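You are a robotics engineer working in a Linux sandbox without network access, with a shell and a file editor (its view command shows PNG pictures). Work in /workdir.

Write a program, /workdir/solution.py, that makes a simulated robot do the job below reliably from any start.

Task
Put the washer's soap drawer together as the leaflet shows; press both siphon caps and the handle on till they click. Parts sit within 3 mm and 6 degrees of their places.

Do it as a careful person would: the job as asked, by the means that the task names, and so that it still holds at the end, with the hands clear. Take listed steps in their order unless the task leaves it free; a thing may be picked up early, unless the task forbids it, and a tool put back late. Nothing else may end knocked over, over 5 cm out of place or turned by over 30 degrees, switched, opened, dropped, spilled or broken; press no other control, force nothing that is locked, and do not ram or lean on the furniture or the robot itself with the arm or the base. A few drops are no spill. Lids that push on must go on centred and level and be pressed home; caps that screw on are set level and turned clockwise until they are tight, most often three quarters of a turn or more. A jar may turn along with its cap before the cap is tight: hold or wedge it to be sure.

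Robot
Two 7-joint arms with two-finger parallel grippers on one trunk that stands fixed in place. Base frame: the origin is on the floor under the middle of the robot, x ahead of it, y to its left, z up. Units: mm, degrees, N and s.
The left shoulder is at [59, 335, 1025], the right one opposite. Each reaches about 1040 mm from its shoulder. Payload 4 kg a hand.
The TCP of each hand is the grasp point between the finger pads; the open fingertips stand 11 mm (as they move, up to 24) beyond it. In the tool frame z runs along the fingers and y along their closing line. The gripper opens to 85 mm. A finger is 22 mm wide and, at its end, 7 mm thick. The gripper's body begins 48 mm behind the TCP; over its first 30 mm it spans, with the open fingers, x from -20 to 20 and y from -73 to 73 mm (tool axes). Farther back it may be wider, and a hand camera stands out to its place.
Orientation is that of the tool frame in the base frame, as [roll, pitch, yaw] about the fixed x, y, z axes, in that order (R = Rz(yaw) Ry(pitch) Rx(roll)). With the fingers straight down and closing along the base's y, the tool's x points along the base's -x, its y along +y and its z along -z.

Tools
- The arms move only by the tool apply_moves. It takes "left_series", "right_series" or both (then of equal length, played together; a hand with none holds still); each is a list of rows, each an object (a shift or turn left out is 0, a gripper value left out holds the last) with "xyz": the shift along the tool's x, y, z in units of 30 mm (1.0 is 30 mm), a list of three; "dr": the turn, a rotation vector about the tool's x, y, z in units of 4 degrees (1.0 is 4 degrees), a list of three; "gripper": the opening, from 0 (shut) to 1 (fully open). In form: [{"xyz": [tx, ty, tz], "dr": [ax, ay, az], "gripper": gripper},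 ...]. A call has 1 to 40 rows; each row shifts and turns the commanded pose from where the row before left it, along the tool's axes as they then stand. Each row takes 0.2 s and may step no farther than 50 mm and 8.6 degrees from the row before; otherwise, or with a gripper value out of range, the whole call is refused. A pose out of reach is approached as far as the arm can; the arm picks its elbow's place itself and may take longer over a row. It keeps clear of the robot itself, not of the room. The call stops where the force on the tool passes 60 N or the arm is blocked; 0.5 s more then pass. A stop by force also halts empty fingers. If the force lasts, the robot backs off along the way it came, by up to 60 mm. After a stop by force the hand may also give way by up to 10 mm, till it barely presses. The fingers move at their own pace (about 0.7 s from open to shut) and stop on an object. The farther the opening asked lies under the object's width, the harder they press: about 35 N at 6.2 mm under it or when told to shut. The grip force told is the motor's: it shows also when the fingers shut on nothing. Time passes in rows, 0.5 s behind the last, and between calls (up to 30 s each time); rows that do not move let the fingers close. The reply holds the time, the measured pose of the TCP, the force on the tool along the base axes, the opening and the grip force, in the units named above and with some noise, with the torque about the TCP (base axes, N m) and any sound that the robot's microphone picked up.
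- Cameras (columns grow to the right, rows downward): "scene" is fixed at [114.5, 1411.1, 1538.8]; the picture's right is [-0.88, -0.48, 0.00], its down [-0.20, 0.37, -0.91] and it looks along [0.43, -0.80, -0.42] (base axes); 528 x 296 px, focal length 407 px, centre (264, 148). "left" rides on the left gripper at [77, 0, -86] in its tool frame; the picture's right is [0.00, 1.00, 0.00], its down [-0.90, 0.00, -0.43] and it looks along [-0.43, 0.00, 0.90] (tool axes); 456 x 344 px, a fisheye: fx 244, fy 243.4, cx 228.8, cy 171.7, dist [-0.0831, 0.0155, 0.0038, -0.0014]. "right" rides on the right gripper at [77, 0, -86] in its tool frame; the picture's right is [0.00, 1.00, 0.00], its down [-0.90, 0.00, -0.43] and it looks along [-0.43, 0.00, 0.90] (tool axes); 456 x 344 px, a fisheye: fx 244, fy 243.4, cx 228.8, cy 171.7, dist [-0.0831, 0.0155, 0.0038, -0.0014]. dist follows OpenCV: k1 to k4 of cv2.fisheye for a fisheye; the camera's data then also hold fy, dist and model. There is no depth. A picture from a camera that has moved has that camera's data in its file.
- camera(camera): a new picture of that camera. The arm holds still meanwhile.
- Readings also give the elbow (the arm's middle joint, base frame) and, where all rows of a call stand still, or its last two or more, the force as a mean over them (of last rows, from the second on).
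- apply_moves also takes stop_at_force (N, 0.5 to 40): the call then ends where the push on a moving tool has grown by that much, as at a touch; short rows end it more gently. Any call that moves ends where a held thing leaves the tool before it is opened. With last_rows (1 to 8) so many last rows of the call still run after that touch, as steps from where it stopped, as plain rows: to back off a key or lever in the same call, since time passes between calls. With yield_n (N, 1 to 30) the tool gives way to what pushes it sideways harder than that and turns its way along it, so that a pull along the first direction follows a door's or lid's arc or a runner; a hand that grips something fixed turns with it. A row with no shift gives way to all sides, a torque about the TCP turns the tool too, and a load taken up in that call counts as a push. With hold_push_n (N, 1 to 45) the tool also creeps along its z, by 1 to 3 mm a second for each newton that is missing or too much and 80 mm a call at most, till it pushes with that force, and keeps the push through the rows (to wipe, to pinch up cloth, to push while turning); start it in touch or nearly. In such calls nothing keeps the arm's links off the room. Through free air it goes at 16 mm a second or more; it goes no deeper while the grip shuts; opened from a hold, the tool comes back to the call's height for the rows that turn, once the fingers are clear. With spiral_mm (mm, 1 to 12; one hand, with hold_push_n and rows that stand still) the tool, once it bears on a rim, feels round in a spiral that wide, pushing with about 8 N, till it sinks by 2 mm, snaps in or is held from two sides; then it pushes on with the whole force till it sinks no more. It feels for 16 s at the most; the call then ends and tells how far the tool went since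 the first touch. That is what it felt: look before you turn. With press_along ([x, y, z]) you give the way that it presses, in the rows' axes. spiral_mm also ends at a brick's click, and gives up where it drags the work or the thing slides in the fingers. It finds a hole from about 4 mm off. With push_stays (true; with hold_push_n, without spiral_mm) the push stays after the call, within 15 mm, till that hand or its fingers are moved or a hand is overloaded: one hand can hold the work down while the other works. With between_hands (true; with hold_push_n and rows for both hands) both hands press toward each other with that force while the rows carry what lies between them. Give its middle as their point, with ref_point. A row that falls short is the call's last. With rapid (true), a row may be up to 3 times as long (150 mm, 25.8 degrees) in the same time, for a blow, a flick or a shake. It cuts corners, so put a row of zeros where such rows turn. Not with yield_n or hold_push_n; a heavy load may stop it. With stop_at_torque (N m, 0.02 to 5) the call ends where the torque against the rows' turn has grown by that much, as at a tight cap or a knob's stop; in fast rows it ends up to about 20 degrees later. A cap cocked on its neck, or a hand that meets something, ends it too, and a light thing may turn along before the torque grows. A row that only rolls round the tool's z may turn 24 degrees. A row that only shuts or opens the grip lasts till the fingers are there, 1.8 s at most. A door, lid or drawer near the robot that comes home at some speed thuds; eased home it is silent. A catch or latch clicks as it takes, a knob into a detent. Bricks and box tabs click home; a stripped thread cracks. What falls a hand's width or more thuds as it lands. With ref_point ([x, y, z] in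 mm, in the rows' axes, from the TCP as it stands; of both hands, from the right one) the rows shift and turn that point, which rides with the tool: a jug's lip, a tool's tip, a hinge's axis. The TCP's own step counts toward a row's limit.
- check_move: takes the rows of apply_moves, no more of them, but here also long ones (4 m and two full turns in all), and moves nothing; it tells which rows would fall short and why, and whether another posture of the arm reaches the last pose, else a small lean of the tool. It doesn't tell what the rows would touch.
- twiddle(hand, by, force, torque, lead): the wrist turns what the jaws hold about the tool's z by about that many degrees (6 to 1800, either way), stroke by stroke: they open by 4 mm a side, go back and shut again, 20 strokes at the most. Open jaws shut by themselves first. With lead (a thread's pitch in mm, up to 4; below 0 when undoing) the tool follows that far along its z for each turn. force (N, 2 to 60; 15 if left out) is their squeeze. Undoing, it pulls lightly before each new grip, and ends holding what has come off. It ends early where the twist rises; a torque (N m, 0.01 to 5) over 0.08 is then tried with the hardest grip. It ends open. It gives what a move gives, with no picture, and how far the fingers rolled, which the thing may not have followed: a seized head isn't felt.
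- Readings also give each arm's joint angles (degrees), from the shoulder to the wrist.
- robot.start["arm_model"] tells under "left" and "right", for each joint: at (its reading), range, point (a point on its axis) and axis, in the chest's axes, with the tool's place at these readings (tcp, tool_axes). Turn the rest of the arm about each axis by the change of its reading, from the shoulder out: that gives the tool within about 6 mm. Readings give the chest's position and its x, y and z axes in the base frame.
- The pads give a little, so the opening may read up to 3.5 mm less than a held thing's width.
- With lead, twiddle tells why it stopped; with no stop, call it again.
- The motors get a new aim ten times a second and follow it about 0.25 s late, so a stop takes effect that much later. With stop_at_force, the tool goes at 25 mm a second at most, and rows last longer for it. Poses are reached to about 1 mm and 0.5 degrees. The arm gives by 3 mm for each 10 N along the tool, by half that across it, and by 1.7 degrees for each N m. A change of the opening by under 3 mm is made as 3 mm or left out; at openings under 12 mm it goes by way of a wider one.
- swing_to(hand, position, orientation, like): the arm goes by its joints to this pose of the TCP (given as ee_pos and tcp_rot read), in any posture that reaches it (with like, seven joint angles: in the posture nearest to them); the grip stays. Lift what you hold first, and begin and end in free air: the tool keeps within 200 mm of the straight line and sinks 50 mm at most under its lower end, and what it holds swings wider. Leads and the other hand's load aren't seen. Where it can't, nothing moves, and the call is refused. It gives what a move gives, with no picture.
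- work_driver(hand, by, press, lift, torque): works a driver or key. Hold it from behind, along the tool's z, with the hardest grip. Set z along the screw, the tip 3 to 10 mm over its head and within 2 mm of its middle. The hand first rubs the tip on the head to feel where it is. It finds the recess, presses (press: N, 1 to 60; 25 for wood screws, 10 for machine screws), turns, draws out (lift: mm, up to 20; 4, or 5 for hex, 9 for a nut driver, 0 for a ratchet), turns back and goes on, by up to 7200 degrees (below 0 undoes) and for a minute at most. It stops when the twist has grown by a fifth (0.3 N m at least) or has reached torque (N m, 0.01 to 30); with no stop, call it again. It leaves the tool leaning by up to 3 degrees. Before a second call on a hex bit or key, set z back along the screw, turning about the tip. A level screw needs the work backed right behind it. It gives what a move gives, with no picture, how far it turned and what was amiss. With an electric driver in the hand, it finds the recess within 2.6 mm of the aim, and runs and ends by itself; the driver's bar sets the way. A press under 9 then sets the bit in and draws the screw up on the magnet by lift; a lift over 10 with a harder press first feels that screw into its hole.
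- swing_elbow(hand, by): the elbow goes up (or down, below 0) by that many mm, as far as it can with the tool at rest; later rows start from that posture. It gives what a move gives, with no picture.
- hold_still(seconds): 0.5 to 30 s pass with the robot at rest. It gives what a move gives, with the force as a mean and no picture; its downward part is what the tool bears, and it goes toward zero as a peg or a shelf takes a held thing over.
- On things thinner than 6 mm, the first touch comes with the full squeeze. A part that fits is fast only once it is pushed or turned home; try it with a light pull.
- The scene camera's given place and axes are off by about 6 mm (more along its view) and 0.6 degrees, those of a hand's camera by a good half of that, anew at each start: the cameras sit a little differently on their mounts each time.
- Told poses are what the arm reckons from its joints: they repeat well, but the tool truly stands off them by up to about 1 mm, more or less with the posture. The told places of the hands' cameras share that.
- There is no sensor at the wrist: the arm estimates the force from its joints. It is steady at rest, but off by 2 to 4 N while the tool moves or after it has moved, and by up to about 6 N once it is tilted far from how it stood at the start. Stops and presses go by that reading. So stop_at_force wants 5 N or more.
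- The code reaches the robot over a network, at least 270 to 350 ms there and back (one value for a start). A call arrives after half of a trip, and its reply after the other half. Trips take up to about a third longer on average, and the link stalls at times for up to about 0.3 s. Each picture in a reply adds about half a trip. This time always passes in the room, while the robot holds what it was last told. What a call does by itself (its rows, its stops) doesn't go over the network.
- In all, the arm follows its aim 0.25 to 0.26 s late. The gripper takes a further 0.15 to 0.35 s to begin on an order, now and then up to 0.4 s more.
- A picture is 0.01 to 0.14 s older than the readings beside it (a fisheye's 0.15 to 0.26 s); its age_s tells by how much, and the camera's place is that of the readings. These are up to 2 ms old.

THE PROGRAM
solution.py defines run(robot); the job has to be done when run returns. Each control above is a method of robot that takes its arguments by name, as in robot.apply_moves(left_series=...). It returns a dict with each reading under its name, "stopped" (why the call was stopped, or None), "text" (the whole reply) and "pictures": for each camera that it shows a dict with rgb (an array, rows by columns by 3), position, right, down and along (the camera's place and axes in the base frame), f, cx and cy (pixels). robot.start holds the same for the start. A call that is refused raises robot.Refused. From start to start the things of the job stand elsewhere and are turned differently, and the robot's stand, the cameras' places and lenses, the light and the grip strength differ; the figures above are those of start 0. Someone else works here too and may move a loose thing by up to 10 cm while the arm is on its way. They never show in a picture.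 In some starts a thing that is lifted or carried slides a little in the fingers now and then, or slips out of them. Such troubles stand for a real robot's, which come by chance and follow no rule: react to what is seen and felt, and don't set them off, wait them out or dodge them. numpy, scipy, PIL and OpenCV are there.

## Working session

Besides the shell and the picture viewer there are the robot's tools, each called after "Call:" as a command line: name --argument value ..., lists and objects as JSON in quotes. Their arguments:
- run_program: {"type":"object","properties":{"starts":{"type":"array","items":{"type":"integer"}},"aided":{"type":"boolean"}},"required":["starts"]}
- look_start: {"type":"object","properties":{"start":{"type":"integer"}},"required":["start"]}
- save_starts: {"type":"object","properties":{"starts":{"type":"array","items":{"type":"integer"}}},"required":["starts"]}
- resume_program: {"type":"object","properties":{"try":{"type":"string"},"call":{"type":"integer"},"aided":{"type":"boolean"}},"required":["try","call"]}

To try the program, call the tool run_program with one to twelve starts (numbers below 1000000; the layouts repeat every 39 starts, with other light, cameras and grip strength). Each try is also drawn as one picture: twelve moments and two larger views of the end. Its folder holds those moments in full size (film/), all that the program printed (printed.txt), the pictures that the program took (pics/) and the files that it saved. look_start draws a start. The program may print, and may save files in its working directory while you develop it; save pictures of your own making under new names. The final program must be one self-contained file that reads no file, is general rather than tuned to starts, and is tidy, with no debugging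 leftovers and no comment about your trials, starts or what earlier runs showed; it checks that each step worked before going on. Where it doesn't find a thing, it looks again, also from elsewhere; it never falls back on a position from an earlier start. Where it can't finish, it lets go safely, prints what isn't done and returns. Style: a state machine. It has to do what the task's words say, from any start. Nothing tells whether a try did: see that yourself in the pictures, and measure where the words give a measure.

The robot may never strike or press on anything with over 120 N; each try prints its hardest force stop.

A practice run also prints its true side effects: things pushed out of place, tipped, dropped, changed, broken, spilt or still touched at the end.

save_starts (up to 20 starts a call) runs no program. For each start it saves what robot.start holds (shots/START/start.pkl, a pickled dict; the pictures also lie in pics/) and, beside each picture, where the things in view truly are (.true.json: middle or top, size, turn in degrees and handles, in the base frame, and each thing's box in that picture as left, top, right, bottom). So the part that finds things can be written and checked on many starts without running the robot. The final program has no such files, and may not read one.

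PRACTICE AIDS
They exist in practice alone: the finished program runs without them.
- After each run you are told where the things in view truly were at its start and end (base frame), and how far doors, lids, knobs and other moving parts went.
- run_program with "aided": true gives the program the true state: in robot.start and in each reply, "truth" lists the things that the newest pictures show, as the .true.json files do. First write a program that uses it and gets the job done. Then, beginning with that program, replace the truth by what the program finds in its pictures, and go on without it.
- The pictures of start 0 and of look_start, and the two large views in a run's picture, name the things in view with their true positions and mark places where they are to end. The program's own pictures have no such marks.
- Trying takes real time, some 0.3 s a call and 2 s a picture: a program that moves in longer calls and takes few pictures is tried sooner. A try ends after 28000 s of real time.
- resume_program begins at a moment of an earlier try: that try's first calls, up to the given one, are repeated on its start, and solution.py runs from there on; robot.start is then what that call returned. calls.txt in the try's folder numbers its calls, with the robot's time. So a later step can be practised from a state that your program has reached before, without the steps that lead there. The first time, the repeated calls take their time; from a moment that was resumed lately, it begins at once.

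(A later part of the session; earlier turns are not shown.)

Call:
run_program --starts '[415,421,423,533,536,540,542,551,564,566,567,569]' --aided true

```text
start 415: the program ran to its end; ended at 1251 s after 495 calls; force stops 0; side effects: none; picture: runs/070_start415/film.png
truly, at the start (base frame, mm): long divider middle [428.0, 30.0, 785.0], turned -90.0 degrees; short divider middle [613.0, -160.0, 784.0], turned -90.0 degrees; gel flap middle [613.0, -240.0, 784.0], turned -90.0 degrees; sieve middle [513.0, -160.0, 784.0], turned -90.0 degrees; short divider middle [513.0, -240.0, 784.0], turned -90.0 degrees; softener cover middle [412.0, 244.0, 763.0], turned 94.0 degrees; front panel middle [578.0, 350.0, 790.0], turned 180.0 degrees; siphon cap middle [468.0, 47.0, 761.0], turned 21.0 degrees; siphon cap middle [417.0, -283.0, 760.0], turned -8.0 degrees; drawer handle middle [540.0, 230.0, 761.0], turned 10.0 degrees; soap drawer shell middle [583.0, 34.0, 778.0], turned -90.0 degrees; soap drawer job board middle [528.0, 50.0, 752.0], turned -90.0 degrees; soap drawer leaflet middle [784.0, 64.0, 873.0], turned -91.0 degrees
truly, at the end (base frame, mm): long divider middle [583.0, 29.0, 789.0], turned -90.0 degrees; short divider middle [549.0, 49.0, 788.0], turned -90.0 degrees; gel flap middle [618.0, 69.0, 788.0], turned 90.0 degrees; sieve middle [617.0, -56.0, 788.0], turned -90.0 degrees; short divider middle [549.0, -21.0, 788.0], turned -90.0 degrees; softener cover middle [549.0, 97.0, 813.0], turned -90.0 degrees; front panel middle [583.0, 158.0, 790.0], turned -180.0 degrees; siphon cap middle [549.0, 79.0, 775.0], turned 19.0 degrees; siphon cap middle [549.0, 14.0, 775.0], turned 13.0 degrees; drawer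 handle middle [583.0, 177.0, 795.0], turned -180.0 degrees
take: the sieve left the fingers
The drawer is put together.

start 421: the program ran to its end; ended at 1854 s after 796 calls; force stops 0; side effects: none; picture: runs/070_start421/film.png
truly, at the start (base frame, mm): long divider middle [328.0, -70.0, 785.0], turned -90.0 degrees; short divider middle [513.0, -260.0, 784.0], turned -90.0 degrees; gel flap middle [513.0, -340.0, 784.0], turned -90.0 degrees; sieve middle [413.0, -260.0, 784.0], turned -90.0 degrees; short divider middle [413.0, -340.0, 784.0], turned -90.0 degrees; softener cover middle [349.0, 232.0, 763.0], turned -89.0 degrees; front panel middle [478.0, 250.0, 790.0], turned 180.0 degrees; siphon cap middle [333.0, -419.0, 751.0], turned 5.0 degrees; siphon cap middle [466.0, -221.0, 761.0], turned -114.0 degrees; drawer handle middle [557.0, 149.0, 767.0], turned -124.0 degrees; soap drawer shell middle [483.0, -66.0, 778.0], turned -90.0 degrees; soap drawer job board middle [428.0, -50.0, 752.0], turned -90.0 degrees; soap drawer leaflet middle [688.0, -56.0, 873.0], turned -92.0 degrees
truly, at the end (base frame, mm): long divider middle [482.0, -71.0, 789.0], turned -90.0 degrees; short divider middle [449.0, -51.0, 788.0], turned 90.0 degrees; gel flap middle [516.0, -31.0, 788.0], turned -90.0 degrees; sieve middle [516.0, -156.0, 788.0], turned -90.0 degrees; short divider middle [449.0, -121.0, 788.0], turned -90.0 degrees; softener cover middle [449.0, -2.0, 813.0], turned -90.0 degrees; front panel middle [483.0, 58.0, 790.0], turned -180.0 degrees; siphon cap middle [449.0, -21.0, 775.0], turned 57.0 degrees; siphon cap middle [449.0, -86.0, 775.0], turned 49.0 degrees; drawer handle middle [483.0, 77.0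, 795.0], turned -180.0 degrees
set_down: there is no clear way for the left hand
set_down: there is no clear way for the left hand
set_down: there is no clear way for the left hand
set_down: there is no clear way for the left hand
set_down: there is no clear way for the left hand
set_down: the siphon cap left the fingers
set_down: the siphon cap left the fingers
set_down: the siphon cap left the fingers
take: the siphon cap left the fingers
take: the handle left the fingers
set_down: the handle left the fingers
aim: there is no place to look from
aim: there is no place to look from
The drawer is put together.

start 423: the program ran to its end; ended at 1300 s after 528 calls; force stops 0; side effects: none; picture: runs/070_start423/film.png
truly, at the start (base frame, mm): long divider middle [528.0, 80.0, 785.0], turned -90.0 degrees; short divider middle [713.0, -110.0, 784.0], turned -90.0 degrees; gel flap middle [713.0, -190.0, 784.0], turned -90.0 degrees; sieve middle [613.0, -110.0, 784.0], turned -90.0 degrees; short divider middle [613.0, -190.0, 784.0], turned -90.0 degrees; softener cover middle [541.0, 290.0, 763.0], turned -54.0 degrees; front panel middle [678.0, 400.0, 790.0], turned 180.0 degrees; siphon cap middle [572.0, -3.0, 761.0], turned 129.0 degrees; siphon cap middle [740.0, -232.0, 761.0], turned -79.0 degrees; drawer handle middle [724.0, 280.0, 761.0], turned -9.0 degrees; soap drawer job board middle [628.0, 100.0, 752.0], turned -90.0 degrees; soap drawer shell middle [683.0, 84.0, 778.0], turned -90.0 degrees
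truly, at the end (base frame, mm): long divider middle [684.0, 79.0, 789.0], turned -90.0 degrees; short divider middle [650.0, 99.0, 788.0], turned -90.0 degrees; gel flap middle [718.0, 119.0, 788.0], turned -91.0 degrees; sieve middle [718.0, -6.0, 788.0], turned -90.0 degrees; short divider middle [650.0, 29.0, 788.0], turned -91.0 degrees; softener cover middle [651.0, 149.0, 813.0], turned -90.0 degrees; front panel middle [685.0, 208.0, 790.0], turned 180.0 degrees; siphon cap middle [650.0, 129.0, 775.0], turned -159.0 degrees; siphon cap middle [650.0, 64.0, 775.0], turned -100.0 degrees; drawer handle middle [685.0, 226.0, 795.0], turned 180.0 degrees
back_out: the short divider does not go in
The drawer is put together.

start 533: the program ran to its end; ended at 1373 s after 543 calls; force stops 0; side effects: none; picture: runs/070_start533/film.png
truly, at the start (base frame, mm): long divider middle [378.0, 30.0, 785.0], turned -90.0 degrees; short divider middle [563.0, -160.0, 784.0], turned -90.0 degrees; gel flap middle [563.0, -240.0, 784.0], turned -90.0 degrees; sieve middle [463.0, -160.0, 784.0], turned -90.0 degrees; short divider middle [463.0, -240.0, 784.0], turned -90.0 degrees; softener cover middle [422.0, 286.0, 763.0], turned 9.0 degrees; front panel middle [528.0, 350.0, 790.0], turned 180.0 degrees; siphon cap middle [574.0, -287.0, 761.0], turned 27.0 degrees; siphon cap middle [693.0, -230.0, 751.0], turned -28.0 degrees; drawer handle middle [556.0, 265.0, 767.0], turned 56.0 degrees; soap drawer shell middle [533.0, 34.0, 778.0], turned -90.0 degrees; soap drawer job board middle [478.0, 50.0, 752.0], turned -90.0 degrees; soap drawer leaflet middle [735.0, 50.0, 873.0], turned -90.0 degrees
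truly, at the end (base frame, mm): long divider middle [533.0, 29.0, 789.0], turned -90.0 degrees; short divider middle [500.0, 49.0, 788.0], turned 90.0 degrees; gel flap middle [567.0, 69.0, 788.0], turned 90.0 degrees; sieve middle [567.0, -56.0, 788.0], turned -90.0 degrees; short divider middle [500.0, -21.0, 788.0], turned 90.0 degrees; softener cover middle [500.0, 98.0, 813.0], turned -90.0 degrees; front panel middle [534.0, 158.0, 790.0], turned -180.0 degrees; siphon cap middle [500.0, 14.0, 775.0], turned -37.0 degrees; siphon cap middle [500.0, 79.0, 775.0], turned 56.0 degrees; drawer handle middle [534.0, 176.0, 795.0], turned 0.0 degrees
The drawer is put together.

start 536: the program ran to its end; ended at 1283 s after 536 calls; force stops 0; side effects: none; picture: runs/070_start536/film.png
truly, at the start (base frame, mm): long divider middle [428.0, 30.0, 785.0], turned -90.0 degrees; short divider middle [613.0, -160.0, 784.0], turned -90.0 degrees; gel flap middle [613.0, -240.0, 784.0], turned -90.0 degrees; sieve middle [513.0, -160.0, 784.0], turned -90.0 degrees; short divider middle [513.0, -240.0, 784.0], turned -90.0 degrees; softener cover middle [433.0, 276.0, 763.0], turned -90.0 degrees; front panel middle [578.0, 350.0, 790.0], turned 180.0 degrees; siphon cap middle [547.0, -209.0, 761.0], turned 127.0 degrees; siphon cap middle [398.0, -146.0, 761.0], turned -154.0 degrees; drawer handle middle [521.0, 184.0, 758.0], turned 177.0 degrees; soap drawer shell middle [583.0, 34.0, 778.0], turned -90.0 degrees; soap drawer job board middle [528.0, 50.0, 752.0], turned -90.0 degrees; soap drawer leaflet middle [787.0, 59.0, 873.0], turned -89.0 degrees
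truly, at the end (base frame, mm): long divider middle [582.0, 30.0, 789.0], turned -90.0 degrees; short divider middle [549.0, 49.0, 788.0], turned -90.0 degrees; gel flap middle [616.0, 70.0, 788.0], turned 90.0 degrees; sieve middle [617.0, -55.0, 788.0], turned -90.0 degrees; short divider middle [549.0, -21.0, 788.0], turned -90.0 degrees; softener cover middle [549.0, 99.0, 813.0], turned -90.0 degrees; front panel middle [582.0, 158.0, 790.0], turned -180.0 degrees; siphon cap middle [549.0, 14.0, 775.0], turned 46.0 degrees; siphon cap middle [548.0, 79.0, 775.0], turned 24.0 degrees; drawer handle middle [582.0, 177.0, 795.0], turned -180.0 degrees
The drawer is put together.

start 540: the program ran to its end; ended at 1328 s after 539 calls; force stops 0; side effects: none; picture: runs/070_start540/film.png
truly, at the start (base frame, mm): long divider middle [528.0, 80.0, 785.0], turned -90.0 degrees; short divider middle [713.0, -110.0, 784.0], turned -90.0 degrees; gel flap middle [713.0, -190.0, 784.0], turned -90.0 degrees; sieve middle [613.0, -110.0, 784.0], turned -90.0 degrees; short divider middle [613.0, -190.0, 784.0], turned -90.0 degrees; softener cover middle [541.0, 290.0, 763.0], turned -54.0 degrees; front panel middle [678.0, 400.0, 790.0], turned 180.0 degrees; siphon cap middle [572.0, -3.0, 761.0], turned 129.0 degrees; siphon cap middle [740.0, -232.0, 761.0], turned -79.0 degrees; drawer handle middle [724.0, 280.0, 761.0], turned -9.0 degrees; soap drawer job board middle [628.0, 100.0, 752.0], turned -90.0 degrees; soap drawer shell middle [683.0, 84.0, 778.0], turned -90.0 degrees
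truly, at the end (base frame, mm): long divider middle [683.0, 79.0, 789.0], turned -90.0 degrees; short divider middle [649.0, 99.0, 788.0], turned -90.0 degrees; gel flap middle [717.0, 119.0, 788.0], turned -90.0 degrees; sieve middle [716.0, -6.0, 788.0], turned -90.0 degrees; short divider middle [649.0, 29.0, 788.0], turned -90.0 degrees; softener cover middle [650.0, 149.0, 813.0], turned -90.0 degrees; front panel middle [685.0, 208.0, 790.0], turned 180.0 degrees; siphon cap middle [650.0, 129.0, 775.0], turned 101.0 degrees; siphon cap middle [649.0, 64.0, 775.0], turned -78.0 degrees; drawer handle middle [685.0, 227.0, 795.0], turned 0.0 degrees
take: the short divider left the fingers
set_down: the handle left the fingers
The drawer is put together.

start 542: the program ran to its end; ended at 1254 s after 516 calls; force stops 0; side effects: none; picture: runs/070_start542/film.png
truly, at the start (base frame, mm): long divider middle [378.0, -20.0, 785.0], turned -90.0 degrees; short divider middle [563.0, -210.0, 784.0], turned -90.0 degrees; gel flap middle [563.0, -290.0, 784.0], turned -90.0 degrees; sieve middle [463.0, -210.0, 784.0], turned -90.0 degrees; short divider middle [463.0, -290.0, 784.0], turned -90.0 degrees; softener cover middle [383.0, 226.0, 763.0], turned -90.0 degrees; front panel middle [528.0, 300.0, 790.0], turned 180.0 degrees; siphon cap middle [527.0, -256.0, 761.0], turned -33.0 degrees; siphon cap middle [525.0, -178.0, 761.0], turned -149.0 degrees; drawer handle middle [478.0, 182.0, 758.0], turned 160.0 degrees; soap drawer shell middle [533.0, -16.0, 778.0], turned -90.0 degrees; soap drawer job board middle [478.0, 0.0, 752.0], turned -90.0 degrees; soap drawer leaflet middle [740.0, 68.0, 873.0], turned -91.0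 degrees
truly, at the end (base frame, mm): long divider middle [533.0, -21.0, 789.0], turned -90.0 degrees; short divider middle [500.0, -1.0, 788.0], turned -90.0 degrees; gel flap middle [568.0, 20.0, 788.0], turned -90.0 degrees; sieve middle [567.0, -106.0, 788.0], turned -90.0 degrees; short divider middle [500.0, -71.0, 788.0], turned -90.0 degrees; softener cover middle [499.0, 49.0, 813.0], turned -90.0 degrees; front panel middle [533.0, 108.0, 790.0], turned -180.0 degrees; siphon cap middle [500.0, 29.0, 775.0], turned -142.0 degrees; siphon cap middle [500.0, -36.0, 775.0], turned 74.0 degrees; drawer handle middle [533.0, 127.0, 795.0], turned -180.0 degrees
The drawer is put together.

start 551: the program ran to its end; ended at 1641 s after 637 calls; force stops 0; side effects: none; picture: runs/070_start551/film.png
truly, at the start (base frame, mm): long divider middle [378.0, 30.0, 785.0], turned -90.0 degrees; short divider middle [563.0, -160.0, 784.0], turned -90.0 degrees; gel flap middle [563.0, -240.0, 784.0], turned -90.0 degrees; sieve middle [463.0, -160.0, 784.0], turned -90.0 degrees; short divider middle [463.0, -240.0, 784.0], turned -90.0 degrees; softener cover middle [377.0, 238.0, 763.0], turned 22.0 degrees; front panel middle [528.0, 350.0, 790.0], turned 180.0 degrees; siphon cap middle [640.0, -275.0, 751.0], turned -68.0 degrees; siphon cap middle [524.0, -312.0, 751.0], turned 167.0 degrees; drawer handle middle [541.0, 199.0, 758.0], turned -9.0 degrees; soap drawer shell middle [533.0, 34.0, 778.0], turned -90.0 degrees; soap drawer job board middle [478.0, 50.0, 752.0], turned -90.0 degrees; soap drawer leaflet middle [738.0, 51.0, 873.0], turned -90.0 degrees
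truly, at the end (base frame, mm): long divider middle [533.0, 29.0, 789.0], turned -90.0 degrees; short divider middle [499.0, 49.0, 788.0], turned -90.0 degrees; gel flap middle [566.0, 69.0, 788.0], turned 91.0 degrees; sieve middle [567.0, -56.0, 788.0], turned -90.0 degrees; short divider middle [498.0, -21.0, 788.0], turned 90.0 degrees; softener cover middle [499.0, 98.0, 813.0], turned -90.0 degrees; front panel middle [531.0, 158.0, 790.0], turned -180.0 degrees; siphon cap middle [498.0, 79.0, 775.0], turned 97.0 degrees; siphon cap middle [499.0, 14.0, 775.0], turned -103.0 degrees; drawer handle middle [531.0, 177.0, 795.0], turned -180.0 degrees
set_down: the siphon cap left the fingers
take: the gel flap left the fingers
aim: the softener cover left the fingers
take: the handle left the fingers
take: the fingers met something on the way to the handle
take: the fingers met something on the way to the handle
The drawer is put together.

start 564: the program ran to its end; ended at 1437 s after 562 calls; force stops 0; side effects: none; picture: runs/070_start564/film.png
truly, at the start (base frame, mm): long divider middle [328.0, 30.0, 785.0], turned -90.0 degrees; short divider middle [513.0, -160.0, 784.0], turned -90.0 degrees; gel flap middle [513.0, -240.0, 784.0], turned -90.0 degrees; sieve middle [413.0, -160.0, 784.0], turned -90.0 degrees; short divider middle [413.0, -240.0, 784.0], turned -90.0 degrees; softener cover middle [333.0, 276.0, 763.0], turned -90.0 degrees; front panel middle [478.0, 350.0, 790.0], turned 180.0 degrees; siphon cap middle [351.0, -212.0, 761.0], turned 131.0 degrees; siphon cap middle [547.0, -278.0, 761.0], turned -30.0 degrees; drawer handle middle [367.0, 71.0, 758.0], turned 86.0 degrees; soap drawer shell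 middle [483.0, 34.0, 778.0], turned -90.0 degrees; soap drawer job board middle [428.0, 50.0, 752.0], turned -90.0 degrees; soap drawer leaflet middle [682.0, 65.0, 873.0], turned -90.0 degrees
truly, at the end (base frame, mm): long divider middle [483.0, 29.0, 789.0], turned -90.0 degrees; short divider middle [449.0, 49.0, 788.0], turned -90.0 degrees; gel flap middle [517.0, 70.0, 788.0], turned -90.0 degrees; sieve middle [517.0, -56.0, 788.0], turned -90.0 degrees; short divider middle [449.0, -21.0, 788.0], turned -89.0 degrees; softener cover middle [449.0, 99.0, 813.0], turned -90.0 degrees; front panel middle [482.0, 158.0, 790.0], turned -180.0 degrees; siphon cap middle [448.0, 79.0, 775.0], turned 50.0 degrees; siphon cap middle [449.0, 14.0, 775.0], turned 70.0 degrees; drawer handle middle [482.0, 177.0, 795.0], turned -180.0 degrees
The drawer is put together.

start 566: the program ran to its end; ended at 1256 s after 512 calls; force stops 0; side effects: none; picture: runs/070_start566/film.png
truly, at the start (base frame, mm): long divider middle [328.0, 30.0, 785.0], turned -90.0 degrees; short divider middle [513.0, -160.0, 784.0], turned -90.0 degrees; gel flap middle [513.0, -240.0, 784.0], turned -90.0 degrees; sieve middle [413.0, -160.0, 784.0], turned -90.0 degrees; short divider middle [413.0, -240.0, 784.0], turned -90.0 degrees; softener cover middle [337.0, 259.0, 763.0], turned 158.0 degrees; front panel middle [478.0, 350.0, 790.0], turned 180.0 degrees; siphon cap middle [436.0, -287.0, 761.0], turned 97.0 degrees; siphon cap middle [538.0, -311.0, 751.0], turned -48.0 degrees; drawer handle middle [457.0, 237.0, 758.0], turned -35.0 degrees; soap drawer shell middle [483.0, 34.0, 778.0], turned -90.0 degrees; soap drawer leaflet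 middle [686.0, 43.0, 873.0], turned -89.0 degrees; soap drawer job board middle [428.0, 50.0, 752.0], turned -90.0 degrees
truly, at the end (base frame, mm): long divider middle [484.0, 29.0, 789.0], turned -90.0 degrees; short divider middle [449.0, 49.0, 788.0], turned -90.0 degrees; gel flap middle [517.0, 69.0, 788.0], turned -90.0 degrees; sieve middle [517.0, -55.0, 788.0], turned -90.0 degrees; short divider middle [449.0, -21.0, 788.0], turned -90.0 degrees; softener cover middle [450.0, 98.0, 813.0], turned -90.0 degrees; front panel middle [482.0, 158.0, 790.0], turned -180.0 degrees; drawer handle middle [482.0, 177.0, 795.0], turned -180.0 degrees
The drawer is put together.

start 567: the program ran to its end; ended at 1269 s after 529 calls; force stops 0; side effects: none; picture: runs/070_start567/film.png
truly, at the start (base frame, mm): long divider middle [428.0, 30.0, 785.0], turned -90.0 degrees; short divider middle [613.0, -160.0, 784.0], turned -90.0 degrees; gel flap middle [613.0, -240.0, 784.0], turned -90.0 degrees; sieve middle [513.0, -160.0, 784.0], turned -90.0 degrees; short divider middle [513.0, -240.0, 784.0], turned -90.0 degrees; softener cover middle [483.0, 271.0, 763.0], turned 109.0 degrees; front panel middle [578.0, 350.0, 790.0], turned 180.0 degrees; siphon cap middle [445.0, -209.0, 761.0], turned -16.0 degrees; siphon cap middle [464.0, -322.0, 751.0], turned 174.0 degrees; drawer handle middle [610.0, 220.0, 758.0], turned -174.0 degrees; soap drawer shell middle [583.0, 34.0, 778.0], turned -90.0 degrees; soap drawer job board middle [528.0, 50.0, 752.0], turned -90.0 degrees; soap drawer leaflet middle [788.0, 37.0, 873.0], turned -88.0 degrees
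truly, at the end (base frame, mm): long divider middle [583.0, 29.0, 789.0], turned -90.0 degrees; short divider middle [549.0, 49.0, 788.0], turned -90.0 degrees; gel flap middle [617.0, 69.0, 788.0], turned 90.0 degrees; sieve middle [617.0, -57.0, 788.0], turned -90.0 degrees; short divider middle [549.0, -21.0, 788.0], turned -90.0 degrees; softener cover middle [549.0, 99.0, 813.0], turned -90.0 degrees; front panel middle [582.0, 158.0, 790.0], turned -180.0 degrees; siphon cap middle [549.0, 79.0, 775.0], turned -13.0 degrees; siphon cap middle [549.0, 14.0, 775.0], turned -29.0 degrees; drawer handle middle [582.0, 176.0, 795.0], turned -180.0 degrees
reach: the handle is not where it was
The drawer is put together.

start 569: the program ran to its end; ended at 1485 s after 601 calls; force stops 0; side effects: none; picture: runs/070_start569/film.png
truly, at the start (base frame, mm): long divider middle [478.0, 30.0, 785.0], turned -90.0 degrees; short divider middle [663.0, -160.0, 784.0], turned -90.0 degrees; gel flap middle [663.0, -240.0, 784.0], turned -90.0 degrees; sieve middle [563.0, -160.0, 784.0], turned -90.0 degrees; short divider middle [563.0, -240.0, 784.0], turned -90.0 degrees; softener cover middle [515.0, 238.0, 763.0], turned 10.0 degrees; front panel middle [628.0, 350.0, 790.0], turned 180.0 degrees; siphon cap middle [500.0, -194.0, 761.0], turned -13.0 degrees; siphon cap middle [535.0, -118.0, 761.0], turned 76.0 degrees; drawer handle middle [710.0, 319.0, 758.0], turned 180.0 degrees; soap drawer job board middle [578.0, 50.0, 752.0], turned -90.0 degrees; soap drawer shell middle [633.0, 34.0, 778.0], turned -90.0 degrees
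truly, at the end (base frame, mm): long divider middle [633.0, 29.0, 789.0], turned -90.0 degrees; short divider middle [599.0, 49.0, 788.0], turned -90.0 degrees; gel flap middle [667.0, 68.0, 788.0], turned -90.0 degrees; sieve middle [666.0, -57.0, 788.0], turned -90.0 degrees; short divider middle [599.0, -21.0, 788.0], turned -90.0 degrees; softener cover middle [599.0, 99.0, 813.0], turned -90.0 degrees; front panel middle [633.0, 158.0, 790.0], turned -180.0 degrees; siphon cap middle [599.0, 14.0, 775.0], turned -86.0 degrees; siphon cap middle [599.0, 79.0, 775.0], turned 15.0 degrees; drawer handle middle [633.0, 177.0, 795.0], turned -180.0 degrees
set_down: the siphon cap left the fingers
The drawer is put together.
```

```bash
cd /workdir; grep -n '!!' runs/070_start421/log.txt; N=$(grep -n -m1 '!! set_down: there' runs/070_start421/log.txt | cut -d: -f1); sed -n "$((N-22)),$((N+45))p" runs/070_start421/log.txt | cut -c1-200
```

```text
46:!! set_down: there is no clear way for the left hand
50:!! set_down: there is no clear way for the left hand
54:!! set_down: there is no clear way for the left hand
58:!! set_down: there is no clear way for the left hand
62:!! set_down: there is no clear way for the left hand
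97:!! set_down: the siphon cap left the fingers
161:!! set_down: the siphon cap left the fingers
191:!! set_down: the siphon cap left the fingers
212:!! take: the siphon cap left the fingers
432:!! take: the handle left the fingers
448:!! set_down: the handle left the fingers
468:!! aim: there is no place to look from
471:!! aim: there is no place to look from
491:!! The drawer is put together.
== take [siphon cap] t=160 cpu=104 views=15 call=52
   call r 7 {'stop_at_force': 10} F [0.0, 1.0, -2.0] open 32.0 0.0  
   call r 3  F [0.0, 1.0, -1.0] open 22.0 21.7  
   call r 7 {'stop_at_force': 11} F [0.0, 1.0, -3.0] open 22.0 22.0  
== set_down [siphon cap] t=169 cpu=104 views=15 call=56
   call r 3  F [1.0, 0.0, 0.0] open 22.0 22.2  
   call r 9 {'stop_at_force': 7} F [2.0, -0.0, 3.0] open 22.0 21.7  
== choose_part [siphon cap] t=196 cpu=104 views=15 call=66
== find [siphon cap] t=196 cpu=104 views=15 call=66
  spot siphon cap True [-56.9, -148.6, 11.1] [0.0, 1.0, -0.0] [0.9] [-0.2, -0.8, -0.3] [15, 16]
== size_up [siphon cap] t=206 cpu=106 views=17 call=72
  bore 15 0.0
  bore 16 1.0
== choose_grip [siphon cap] t=206 cpu=106 views=17 call=72
  plan left shift w 22.0 tilts [32.0, 60.0] slack [22.0, 10.0] room [8.0, 8.0] to [-58.0, -250.0, -0.0]
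== reach [siphon cap] t=206 cpu=107 views=17 call=72
  reach [0.93] [0.2, -0.1, -0.2, -0.2, -0.0, -0.0] [0.0, -0.7, -0.2]
== take [siphon cap] t=228 cpu=108 views=18 call=79
   call l 7 {'stop_at_force': 10} F [1.0, 1.0, -2.0] open 32.0 0.0  
   call l 3  F [1.0, 2.0, -2.0] open 22.0 21.3  
   call l 7 {'stop_at_force': 11} F [1.0, 1.0, -2.0] open 22.0 22.0  
== set_down [siphon cap] t=237 cpu=108 views=18 call=83
!! set_down: there is no clear way for the left hand
== recover [siphon cap] t=250 cpu=109 views=18 call=101
== set_down [siphon cap] t=250 cpu=109 views=18 call=101
   call l 3  F [1.0, -1.0, -0.0] open 22.0 22.6  
!! set_down: there is no clear way for the left hand
== recover [siphon cap] t=258 cpu=110 views=18 call=119
== set_down [siphon cap] t=258 cpu=110 views=18 call=119
   call l 3  F [1.0, -1.0, -0.0] open 22.0 21.6  
!! set_down: there is no clear way for the left hand
== recover [siphon cap] t=266 cpu=110 views=18 call=137
== set_down [siphon cap] t=266 cpu=110 views=18 call=137
   call l 3  F [1.0, -1.0, -0.0] open 22.0 21.9  
!! set_down: there is no clear way for the left hand
== recover [siphon cap] t=275 cpu=111 views=18 call=155
== set_down [siphon cap] t=275 cpu=111 views=18 call=155
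   call l 3  F [1.0, -1.0, -0.0] open 22.0 22.0  
!! set_down: there is no clear way for the left hand
== recover [siphon cap] t=283 cpu=111 views=18 call=173
== lay_aside [siphon cap] t=283 cpu=111 views=18 call=173
== set_down [siphon cap] t=283 cpu=111 views=18 call=173
   call l 3  F [1.0, 0.0, 1.0] open 22.0 21.6  
   call l 9 {'stop_at_force': 7} F [1.0, -0.0, 4.0] open 22.0 21.7  
== choose_part [siphon cap] t=302 cpu=111 views=18 call=181
== find [siphon cap] t=302 cpu=111 views=18 call=181
  spot long divider True [-99.9, -19.7, 35.6] [0.0, -0.0, -1.0] [0.89] [-0.3, 0.1, 0.2] [18, 19]
  spot siphon cap False [-58.2, -0.4, 19.7]  [0.01] [-10.6, -2.6, 8.4] [18, 19]
== look_round [siphon cap] t=311 cpu=113 views=20 call=187
  spot siphon cap True [-47.5, 2.1, 11.0] [-0.0, 1.0, 0.0] [0.07, 0.86, 0.85, 0.86, 0.78, 0.77, 0.78] [0.1, -0.1, -0.3] [18, 19, 20, 21]
== size_up [siphon cap] t=334 cpu=121 views=23 call=196
  bore 18 0.0
  bore 19 0.0
  bore 20 0.0
  bore 21 0.0
  bore 22 0.0
  bore 18 0.0
  bore 19 0.0
  bore 20 0.0
  bore 21 0.0
  bore 22 0.0
  bore 23 -1.0
  bore 24 1.0
== choose_grip [siphon cap] t=370 cpu=122 views=25 call=205
  plan right shift w 22.0 tilts [0.0, 0.0] slack [13.0, 28.0] room [1.3, 8.0] to [-58.0, 156.0, 11.0]
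== reach [siphon cap] t=370 cpu=131 views=25 call=205
  reach [0.86] [0.4, -0.1, -0.1, 0.2, -1.2, 0.0] [-0.0, -0.0, -0.2]
== take [siphon cap] t=386 cpu=133 views=26 call=209
```

```bash
cd /workdir; N=$(grep -n -m1 '!! take: the handle' runs/070_start421/log.txt | cut -d: -f1); sed -n "$((N-12)),\$p" runs/070_start421/log.txt | grep -v '^   call . 3  F' | cut -c1-200 | head -120
```

```text
== choose_part [front panel] t=1454 cpu=270 views=106 call=655
== find [handle] t=1454 cpu=270 views=106 call=655
  spot handle True [129.4, 199.2, 17.6] [-0.01, 0.01, 1.0] [0.76] [0.1, 0.1, 0.1] [106, 107]
== size_up [handle] t=1475 cpu=273 views=108 call=664
== choose_grip [handle] t=1475 cpu=273 views=108 call=664
  plan left shift w 16 tilts [10.0, 51.0] slack [33.0, 42.0] room [8.0, 8.0] to [-100.0, 212.0, 29.0]
== reach [handle] t=1475 cpu=276 views=108 call=664
  reach [0.76] [-0.3, -0.1, -0.1, -0.2, -0.0, -0.0] [0.3, 0.3, 0.2]
== take [handle] t=1490 cpu=277 views=109 call=668
   call l 7 {'stop_at_force': 10} F [-0.0, -1.0, -0.0] open 26.4 0.0  
   call l 7 {'stop_at_force': 11} F [0.0, -2.0, 0.0] open 0.0 15.9  stopped in row 5 (left hand): the held thing left the tool; the commanded pose is now the measured one
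!! take: the handle left the fingers
== recover [handle] t=1500 cpu=277 views=109 call=673
== choose_part [handle] t=1504 cpu=277 views=109 call=675
== find [handle] t=1504 cpu=277 views=109 call=675
  spot handle True [130.4, 199.9, 17.5] [0.0, -0.0, 1.0] [0.75] [0.0, -0.2, 0.1] [109, 110]
== size_up [handle] t=1515 cpu=280 views=111 call=682
== choose_grip [handle] t=1515 cpu=280 views=111 call=682
  plan left shift w 16 tilts [20.0, 53.0] slack [35.0, 26.0] room [8.0, 8.0] to [-107.0, 163.0, 29.0]
== reach [handle] t=1515 cpu=283 views=111 call=682
  reach [0.71] [0.0, 0.0, -0.0, 0.1, -0.0, -0.0] [0.0, -0.2, 0.1]
== take [handle] t=1527 cpu=284 views=112 call=686
   call l 7 {'stop_at_force': 10} F [1.0, -0.0, 1.0] open 26.0 0.1  
   call l 7 {'stop_at_force': 13} F [0.0, -2.0, -0.0] open 16.0 21.9  
== set_down [handle] t=1536 cpu=284 views=112 call=690
   call l 40  F [1.0, 1.0, -0.0] open 0.0 17.2  stopped in row 30 (left hand): the held thing left the tool; the commanded pose is now the measured one
!! set_down: the handle left the fingers
== recover [handle] t=1544 cpu=284 views=112 call=692
== choose_part [handle] t=1548 cpu=284 views=112 call=694
== find [handle] t=1548 cpu=284 views=112 call=694
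  spot handle False [-100.9, 169.8, 28.5]  [0.0] [-28.3, -50.4, 20.1] [112, 113]
== look_round [handle] t=1560 cpu=288 views=114 call=700
  spot handle True [-72.9, 219.9, 7.9] [0.0, -1.0, 0.01] [0.0, 0.0, 0.85, 0.85, 0.85, 0.84, 0.45, 0.44] [-0.3, -0.3, -0.5] [112, 113, 114, 115]
== choose_part [handle] t=1602 cpu=303 views=117 call=712
== find [handle] t=1602 cpu=303 views=117 call=712
  spot handle True [-73.2, 219.8, 8.2] [0.0, -1.0, -0.0] [0.83] [-0.6, -0.4, -0.3] [117, 118]
== size_up [handle] t=1627 cpu=305 views=119 call=718
== choose_grip [handle] t=1627 cpu=305 views=119 call=718
  plan right final w 14 tilts [0.0, 1.0] slack [32.0, 30.0] room [8.0, 1.0] to [55.0, 109.0, 46.0]
== reach [handle] t=1627 cpu=305 views=119 call=718
  reach [0.82] [-0.1, 0.0, 0.0, 0.0, 0.0, 0.0] [-0.8, -0.3, -0.3]
== take [handle] t=1645 cpu=306 views=120 call=725
   call r 7 {'stop_at_force': 10} F [-3.0, -2.0, -0.0] open 24.0 0.0  
   call r 7 {'stop_at_force': 15} F [-2.0, -2.0, -1.0] open 14.0 22.1  
== aim [handle] t=1654 cpu=306 views=120 call=729
!! aim: there is no place to look from
== recover [handle] t=1707 cpu=316 views=122 call=744
== aim [handle] t=1707 cpu=316 views=122 call=744
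!! aim: there is no place to look from
== recover [handle] t=1733 cpu=327 views=123 call=751
== aim [handle] t=1733 cpu=327 views=123 call=751
  gauge handle 0.71 moved [0.7, 4.6, -0.2, -0.7, -0.1, 0.6] to place [1.0, 4.0, 17.2, -1.9, -0.1, 0.4] shell [-0.0, -0.2, 0.1, 0.0, 0.0, -0.0] [0.1, -0.3, -0.3] [123, 124, 125, 126]
== fit [handle] t=1779 cpu=338 views=127 call=766
   call r 7 {'stop_at_force': 12} F [-1.0, 2.0, 0.0] open 14.0 22.1 [0.8, -0.7, 3.9, -3.2, -0.0, -0.1] 
   call r 4 {'stop_at_force': 14} F [-1.0, 4.0, -1.0] open 14.0 22.0 [0.1, -1.0, 0.8, -2.8, -0.0, -0.1] 
== press [handle] t=1788 cpu=338 views=127 call=769
== release [handle] t=1793 cpu=338 views=127 call=772
== check [handle] t=1800 cpu=338 views=127 call=776
  gauge handle 0.75 moved [-0.0, -2.9, 1.9, -7.9, 0.4, 0.2] to place [0.2, -3.4, 2.1, -9.1, 0.3, 0.6] shell [-0.1, 0.8, -0.0, -0.0, 0.0, -0.1] [-0.7, -1.3, 0.3] [127, 128]
== recheck [handle] t=1800 cpu=340 views=129 call=778
  gauge handle 0.69 moved [0.1, -1.9, 2.2, -5.0, 0.2, 0.7] to place [-0.0, -0.9, 0.1, -2.6, -0.0, 0.1] shell [-0.0, 0.6, 0.1, -0.0, -0.0, 0.0] [-0.7, -0.8, 0.1] [127, 128, 129, 130, 131]
== done [handle] t=1844 cpu=346 views=132 call=794
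== choose_part [handle] t=1844 cpu=346 views=132 call=794
== finish [handle] t=1844 cpu=346 views=132 call=794
!! The drawer is put together.
```

```bash
cd /workdir; N=$(grep -n -m1 '!! take: the handle' runs/070_start551/log.txt | cut -d: -f1); sed -n "$((N-12)),\$p" runs/070_start551/log.txt | cut -c1-200 | head -90; for r in runs/070_*; do echo $r snaps=$(grep -c 'heard: .*snap' $r/log.txt) pops=$(grep -c 'pop' $r/log.txt); done
```

```text
== choose_part [front panel] t=1314 cpu=244 views=95 call=509
== find [handle] t=1314 cpu=244 views=95 call=509
  spot handle True [62.5, 149.6, 8.0] [-0.0, -1.0, -0.01] [0.78] [-0.1, 0.2, -0.2] [95, 96]
== size_up [handle] t=1338 cpu=246 views=97 call=517
== choose_grip [handle] t=1338 cpu=246 views=97 call=517
  plan left shift w 14 tilts [11.0, 10.0] slack [24.0, 23.0] room [8.0, 7.9] to [-35.0, 191.0, 8.0]
== reach [handle] t=1338 cpu=247 views=97 call=517
  reach [0.77] [0.1, 0.1, 0.0, 0.2, 0.0, -0.1] [-0.1, 0.1, -0.1]
== take [handle] t=1350 cpu=248 views=98 call=522
   call l 7 {'stop_at_force': 10} F [3.0, 0.0, 2.0] open 23.7 0.0  
   call l 3  F [3.0, 0.0, 2.0] open 14.0 35.5  
   call l 7 {'stop_at_force': 11} F [0.0, 1.0, -1.0] open 0.0 28.8 [12.4, 12.2, 58.4, 178.9, 0.2, -13.8] stopped in row 6 (left hand): the held thing left the tool; the commanded pose is now the measu
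!! take: the handle left the fingers
== recover [handle] t=1360 cpu=248 views=98 call=527
== choose_part [handle] t=1364 cpu=248 views=98 call=529
== find [handle] t=1364 cpu=248 views=98 call=529
  spot handle True [62.4, 152.4, 7.9] [0.0, -1.0, -0.01] [0.82] [-0.2, -0.1, -0.3] [98, 99]
== size_up [handle] t=1382 cpu=251 views=100 call=536
== choose_grip [handle] t=1382 cpu=251 views=100 call=536
  plan left shift w 14 tilts [10.0, 10.0] slack [24.0, 23.0] room [8.0, 7.9] to [-35.0, 191.0, 8.0]
== reach [handle] t=1382 cpu=251 views=100 call=536
  reach [0.81] [0.0, 0.0, 0.2, -0.0, -0.0, 0.0] [-0.2, -0.2, -0.2]
== take [handle] t=1394 cpu=252 views=101 call=541
   call l 7 {'stop_at_force': 10} F [-0.0, 0.0, 3.0] open 24.4 0.1  stopped in row 5 (left hand): the force on the tool changed by as much as was asked; the commanded pose now lies on the row's line, 
   short left [9.9, 0.4] goal [577.0, 210.0, 777.0] [-0.02, -0.18, -0.98] model [533.0, 2.0, 44.0, -90.0] q [20.0, 48.0, 22.0, 89.0, -35.0, 52.0, -64.0] elbow [357.0, 228.0, 1305.0]
!! take: the fingers met something on the way to the handle
== recover [handle] t=1400 cpu=252 views=101 call=544
== choose_part [handle] t=1408 cpu=252 views=101 call=548
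== find [handle] t=1408 cpu=252 views=101 call=548
  spot handle True [62.4, 152.2, 7.9] [-0.0, -1.0, -0.01] [0.82] [-0.2, -0.2, -0.3] [101, 102]
== size_up [handle] t=1425 cpu=254 views=103 call=555
== choose_grip [handle] t=1425 cpu=254 views=103 call=555
  plan left shift w 14 tilts [11.0, 10.0] slack [24.0, 23.0] room [8.0, 7.9] to [-35.0, 191.0, 8.0]
== reach [handle] t=1425 cpu=255 views=103 call=555
  reach [0.81] [0.1, 0.0, 0.1, -0.0, 0.0, -0.0] [-0.1, -0.3, -0.2]
== take [handle] t=1437 cpu=256 views=104 call=560
   call l 7 {'stop_at_force': 10} F [2.0, -0.0, 1.0] open 23.7 0.1  stopped in row 5 (left hand): the force on the tool changed by as much as was asked; the commanded pose now lies on the row's line, 
   short left [10.2, 0.5] goal [577.0, 210.0, 777.0] [-0.02, -0.18, -0.98] model [533.0, 3.0, 44.0, -89.0] q [20.0, 48.0, 22.0, 90.0, -35.0, 51.0, -63.0] elbow [356.0, 229.0, 1307.0]
!! take: the fingers met something on the way to the handle
== recover [handle] t=1442 cpu=256 views=104 call=562
== choose_part [handle] t=1450 cpu=256 views=104 call=566
== find [handle] t=1450 cpu=256 views=104 call=566
  spot handle True [62.9, 152.1, 8.0] [0.0, -1.0, -0.01] [0.79] [0.3, -0.3, -0.2] [104, 105]
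== size_up [handle] t=1468 cpu=258 views=106 call=573
== choose_grip [handle] t=1468 cpu=258 views=106 call=573
  plan left shift w 0 tilts [15.0, 15.0] slack [32.0, 17.0] room [4.2, 8.0] to [-46.0, 199.0, 8.0]
== shove [handle] t=1468 cpu=259 views=106 call=573
   call l 3  F [2.0, 3.0, 0.0] open 0.0 26.6  
   call l 7 {'stop_at_force': 10} F [0.0, 1.0, 1.0] open 0.0 27.0  
   call l 32 {'stop_at_force': 12} F [1.0, 1.0, 3.0] open 0.0 27.3  
== choose_part [handle] t=1503 cpu=259 views=106 call=584
== find [handle] t=1503 cpu=259 views=106 call=584
  spot handle False [-48.7, 181.6, 8.5]  [0.03] [2.7, 12.3, 0.3] [106, 107]
== look_round [handle] t=1512 cpu=262 views=108 call=590
  spot handle True [-50.8, 170.1, 7.8] [-0.0, -1.0, -0.0] [0.03, 0.0, 0.8, 0.79, 0.8, 0.79, 0.43, 0.42] [0.6, 0.8, -0.4] [106, 107, 108, 109]
== size_up [handle] t=1534 cpu=273 views=111 call=599
== choose_grip [handle] t=1534 cpu=273 views=111 call=599
  plan left final w 14 tilts [0.0, 0.0] slack [8.0, 26.0] room [8.0, 1.0] to [53.0, 109.0, 45.0]
== reach [handle] t=1534 cpu=273 views=111 call=599
  reach [0.78] [0.1, 0.1, 0.1, -0.0, 0.0, -0.0] [0.7, 0.7, -0.4]
== take [handle] t=1555 cpu=274 views=112 call=603
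   call l 7 {'stop_at_force': 10} F [0.0, -0.0, 1.0] open 23.7 0.1  
   call l 3  F [0.0, -0.0, 1.0] open 14.0 36.0  
   call l 7 {'stop_at_force': 17} F [2.0, -2.0, -0.0] open 14.0 35.9  
== aim [handle] t=1565 cpu=274 views=112 call=607
  gauge handle 0.78 moved [-1.0, 1.7, -0.5, 0.5, -0.0, 0.0] to place [-1.6, 1.5, 18.9, 0.6, -0.1, 0.2] shell [0.1, 0.0, 0.2, 0.0, -0.0, -0.0] [-0.6, 0.2, -0.1] [112, 113, 114, 115]
== fit [handle] t=1598 cpu=285 views=116 call=620
   call l 3  F [-0.0, -0.0, 0.0] open 14.0 35.1 [-0.2, -0.9, 13.0, -1.9, -0.1, -0.1] 
   call l 3  F [-0.0, -1.0, 0.0] open 14.0 35.4 [-0.2, 0.5, 12.1, -1.9, -0.1, -0.0] 
   call l 7 {'stop_at_force': 12} F [2.0, 1.0, -0.0] open 14.0 36.1 [0.4, 0.2, 4.3, -2.0, -0.1, -0.0] 
   call l 4 {'stop_at_force': 14} F [-1.0, 5.0, 1.0] open 14.0 36.2 [0.3, 0.2, 1.1, -1.6, -0.1, -0.0] 
== press [handle] t=1613 cpu=285 views=116 call=624
   call l 3  F [0.0, 7.0, 2.0] open 14.0 35.8 [0.2, -0.4, 0.4, -1.4, -0.2, -0.0] heard: snap
   call l 3  F [-1.0, 3.0, 1.0] open 14.0 35.7 [0.2, -0.5, 0.9, -1.1, -0.1, -0.0] 
== release [handle] t=1616 cpu=285 views=116 call=626
== check [handle] t=1623 cpu=285 views=116 call=630
  gauge handle 0.83 moved [0.1, -0.4, 0.6, -0.3, 0.1, -0.1] to place [0.2, 0.3, 0.1, 0.7, -0.0, -0.1] shell [0.1, -0.4, -0.0, -0.0, -0.0, -0.0] [0.5, -0.3, 0.3] [116, 117]
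== done [handle] t=1623 cpu=288 views=118 call=632
== choose_part [handle] t=1623 cpu=288 views=118 call=632
== finish [handle] t=1623 cpu=288 views=118 call=632
!! The drawer is put together.
runs/070_start415 snaps=3 pops=0
runs/070_start421 snaps=3 pops=0
runs/070_start423 snaps=3 pops=0
runs/070_start533 snaps=3 pops=0
runs/070_start536 snaps=3 pops=0
runs/070_start540 snaps=3 pops=0
runs/070_start542 snaps=3 pops=0
runs/070_start551 snaps=3 pops=0
runs/070_start564 snaps=3 pops=0
runs/070_start566 snaps=3 pops=0
runs/070_start567 snaps=3 pops=0
runs/070_start569 snaps=3 pops=0
```

```bash
cd /workdir; N=$(grep -n -m1 '!! back_out' runs/070_start423/log.txt | cut -d: -f1); sed -n "$((N-22)),$((N+14))p" runs/070_start423/log.txt | cut -c1-200; for r in runs/070_*; do grep -A1 'choose_grip \[handle' $r/log.txt | grep plan | cut -c1-120| sed "s#^#${r#runs/070_}#"; done
```

```text
== done [long divider] t=631 cpu=155 views=46 call=252
== choose_part [long divider] t=631 cpu=155 views=46 call=252
== find [short divider] t=631 cpu=155 views=46 call=252
  spot short divider True [84.7, -209.3, 35.0] [-0.0, 0.02, -1.0] [0.97] [-1.0, 1.3, -0.1] [46]
== size_up [short divider] t=646 cpu=157 views=47 call=257
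== choose_grip [short divider] t=646 cpu=157 views=47 call=257
  plan right final w 4 tilts [15.0, 15.0] slack [29.0, 25.0] room [8.0, 8.0] to [22.0, -1.0, 4.0]
== reach [short divider] t=646 cpu=157 views=47 call=257
  reach [0.88] [-0.0, -0.2, -0.2, 0.2, 0.1, -0.2] [-0.9, 1.0, -0.4]
== take [short divider] t=654 cpu=158 views=48 call=261
   call r 7 {'stop_at_force': 10} F [-2.0, -1.0, 0.0] open 14.4 0.1  
   call r 3  F [-2.0, -1.0, 1.0] open 4.0 33.9  
   call r 7 {'stop_at_force': 11} F [-2.0, -0.0, -0.0] open 4.0 34.3  
== aim [short divider] t=665 cpu=158 views=48 call=266
  gauge short divider 0.88 moved [1.5, 0.3, -0.5, -0.0, 0.1, -0.2] to place [4.9, 0.3, 70.0, 0.2, -7.8, -0.4] shell [-0.0, 0.0, -0.0, 0.0, 0.0, -0.0] [0.2, 0.5, -0.9] [48, 49]
== fit [short divider] t=676 cpu=160 views=50 call=272
   call r 3  F [0.0, 1.0, 1.0] open 4.0 34.1 [2.7, 0.3, 63.9, 0.2, -7.8, -0.4] 
   call r 3  F [0.0, 1.0, 0.0] open 4.0 34.3 [2.8, -0.1, 63.9, -0.2, -8.0, 0.2] 
   call r 23 {'stop_at_force': 12} F [-0.0, 0.0, 0.0] open 4.0 34.2 [-0.8, 0.0, 44.8, -0.0, 0.0, 0.2] 
   call r 17 {'stop_at_force': 14} F [-3.0, -2.0, 9.0] open 4.0 34.0 [1.1, 0.5, 8.2, 0.1, -0.6, 0.3] 
   short right [8.6, 0.7] goal [642.0, 100.0, 830.0] [0.26, -0.0, -0.96] model [672.0, 22.0, 61.0, 50.0] q [46.0, 59.0, 14.0, 51.0, -2.0, 58.0, -38.0] elbow [316.0, -73.0, 1238.0]
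== back_out [short divider] t=692 cpu=160 views=50 call=276
!! back_out: the short divider does not go in
== recover [short divider] t=696 cpu=160 views=50 call=277
== aim [short divider] t=696 cpu=160 views=50 call=277
  gauge short divider 0.86 moved [0.6, -0.1, -7.2, -0.1, 1.2, -0.1] to place [2.2, -0.5, 61.5, -0.1, -6.6, -0.7] shell [-0.0, -0.0, 0.0, -0.0, 0.0, -0.0] [1.0, 1.0, -0.7] [50, 51]
== fit [short divider] t=715 cpu=164 views=52 call=286
   call r 3  F [-2.0, -1.0, -1.0] open 4.0 33.9 [2.3, -0.4, 62.9, -0.2, -8.1, 0.2] 
   call r 23 {'stop_at_force': 12} F [-1.0, 3.0, -0.0] open 4.0 33.9 [0.1, -0.6, 43.3, -0.3, -0.1, 0.1] 
   call r 17 {'stop_at_force': 14} F [-1.0, 1.0, -1.0] open 4.0 34.0 [0.2, -0.4, 0.4, -0.2, -0.1, 0.1] 
== release [short divider] t=730 cpu=164 views=52 call=289
== check [short divider] t=738 cpu=164 views=52 call=293
  gauge short divider 0.93 moved [0.9, -0.3, 0.7, -0.9, -0.3, 0.8] to place [1.0, -0.2, 0.7, -0.9, -0.3, 0.8] shell [-0.0, -0.0, -0.0, -0.0, 0.0, -0.0] [-0.1, 1.1, -0.7] [52, 53]
== done [short divider] t=738 cpu=166 views=54 call=295
== choose_part [short divider] t=738 cpu=166 views=54 call=295
== find [short divider] t=738 cpu=166 views=54 call=295
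  spot short divider True [-15.2, -289.4, 35.2] [0.0, 0.02, -1.0] [0.99] [-1.0, 1.2, 0.1] [54]
start415  plan left shift w 14 tilts [9.0, 0.0] slack [25.0, 16.0] room [8.0, 8.0] to [-59.0, 185.0, 8.0]
start415  plan left final w 14 tilts [2.0, 0.0] slack [14.0, 32.0] room [8.0, 1.0] to [55.0, 109.0, 45.0]
start421  plan left shift w 16 tilts [10.0, 51.0] slack [33.0, 42.0] room [8.0, 8.0] to [-100.0, 212.0, 29.0]
start421  plan left shift w 16 tilts [20.0, 53.0] slack [35.0, 26.0] room [8.0, 8.0] to [-107.0, 163.0, 29.0]
start421  plan right final w 14 tilts [0.0, 1.0] slack [32.0, 30.0] room [8.0, 1.0] to [55.0, 109.0, 46.0]
start423  plan left shift w 14 tilts [9.0, 0.0] slack [11.0, 23.0] room [7.8, 8.0] to [-35.0, 191.0, 8.0]
start423  plan left final w 14 tilts [1.0, 1.0] slack [25.0, 41.0] room [8.0, 1.0] to [57.0, 109.0, 45.0]
start533  plan left shift w 16 tilts [1.0, 35.0] slack [22.0, 33.0] room [8.0, 8.0] to [-68.0, 225.0, 2.0]
start533  plan left final w 14 tilts [1.0, 0.0] slack [9.0, 26.0] room [8.0, 1.0] to [55.0, 109.0, 45.0]
start536  plan right shift w 14 tilts [20.0, 20.0] slack [24.0, 31.0] room [8.0, 8.0] to [-43.0, 209.0, 8.0]
start536  plan left final w 14 tilts [1.0, 0.0] slack [11.0, 32.0] room [8.0, 1.0] to [53.0, 108.0, 46.0]
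start540  plan left shift w 14 tilts [10.0, 0.0] slack [11.0, 23.0] room [5.4, 8.0] to [-35.0, 191.0, 8.0]
start540  plan left final w 14 tilts [1.0, 0.0] slack [26.0, 41.0] room [8.0, 1.0] to [56.0, 110.0, 45.0]
start542  plan left shift w 14 tilts [1.0, 0.0] slack [19.0, 22.0] room [8.0, 8.0] to [41.0, 260.0, 8.0]
start542  plan left final w 14 tilts [0.0, 0.0] slack [19.0, 29.0] room [8.0, 1.0] to [54.0, 109.0, 45.0]
start551  plan left shift w 14 tilts [11.0, 10.0] slack [24.0, 23.0] room [8.0, 7.9] to [-35.0, 191.0, 8.0]
start551  plan left shift w 14 tilts [10.0, 10.0] slack [24.0, 23.0] room [8.0, 7.9] to [-35.0, 191.0, 8.0]
start551  plan left shift w 14 tilts [11.0, 10.0] slack [24.0, 23.0] room [8.0, 7.9] to [-35.0, 191.0, 8.0]
start551  plan left shift w 0 tilts [15.0, 15.0] slack [32.0, 17.0] room [4.2, 8.0] to [-46.0, 199.0, 8.0]
start551  plan left final w 14 tilts [0.0, 0.0] slack [8.0, 26.0] room [8.0, 1.0] to [53.0, 109.0, 45.0]
start564  plan right shift w 14 tilts [0.0, 0.0] slack [25.0, 18.0] room [8.0, 8.0] to [-41.0, 200.0, 8.0]
start564  plan left final w 14 tilts [0.0, 0.0] slack [1.0, 21.0] room [8.0, 1.0] to [53.0, 109.0, 45.0]
start566  plan left shift w 14 tilts [10.0, 10.0] slack [20.0, 11.0] room [8.0, 8.0] to [-41.0, 215.0, 8.0]
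start566  plan right final w 14 tilts [1.0, 0.0] slack [11.0, 23.0] room [8.0, 1.0] to [54.0, 108.0, 46.0]
start567  plan left shift w 14 tilts [10.0, 10.0] slack [43.0, 29.0] room [8.0, 8.0] to [-32.0, 200.0, 8.0]
start567  plan left shift w 14 tilts [2.0, 0.0] slack [26.0, 16.0] room [4.7, 8.0] to [-58.0, 182.0, 8.0]
start567  plan left final w 14 tilts [1.0, 0.0] slack [11.0, 32.0] room [8.0, 1.0] to [55.0, 108.0, 45.0]
start569  plan left shift w 14 tilts [1.0, 0.0] slack [27.0, 32.0] room [7.9, 8.0] to [59.0, 260.0, 8.0]
start569  plan left final w 14 tilts [0.0, 1.0] slack [30.0, 38.0] room [8.0, 1.0] to [55.0, 107.0, 45.0]
```

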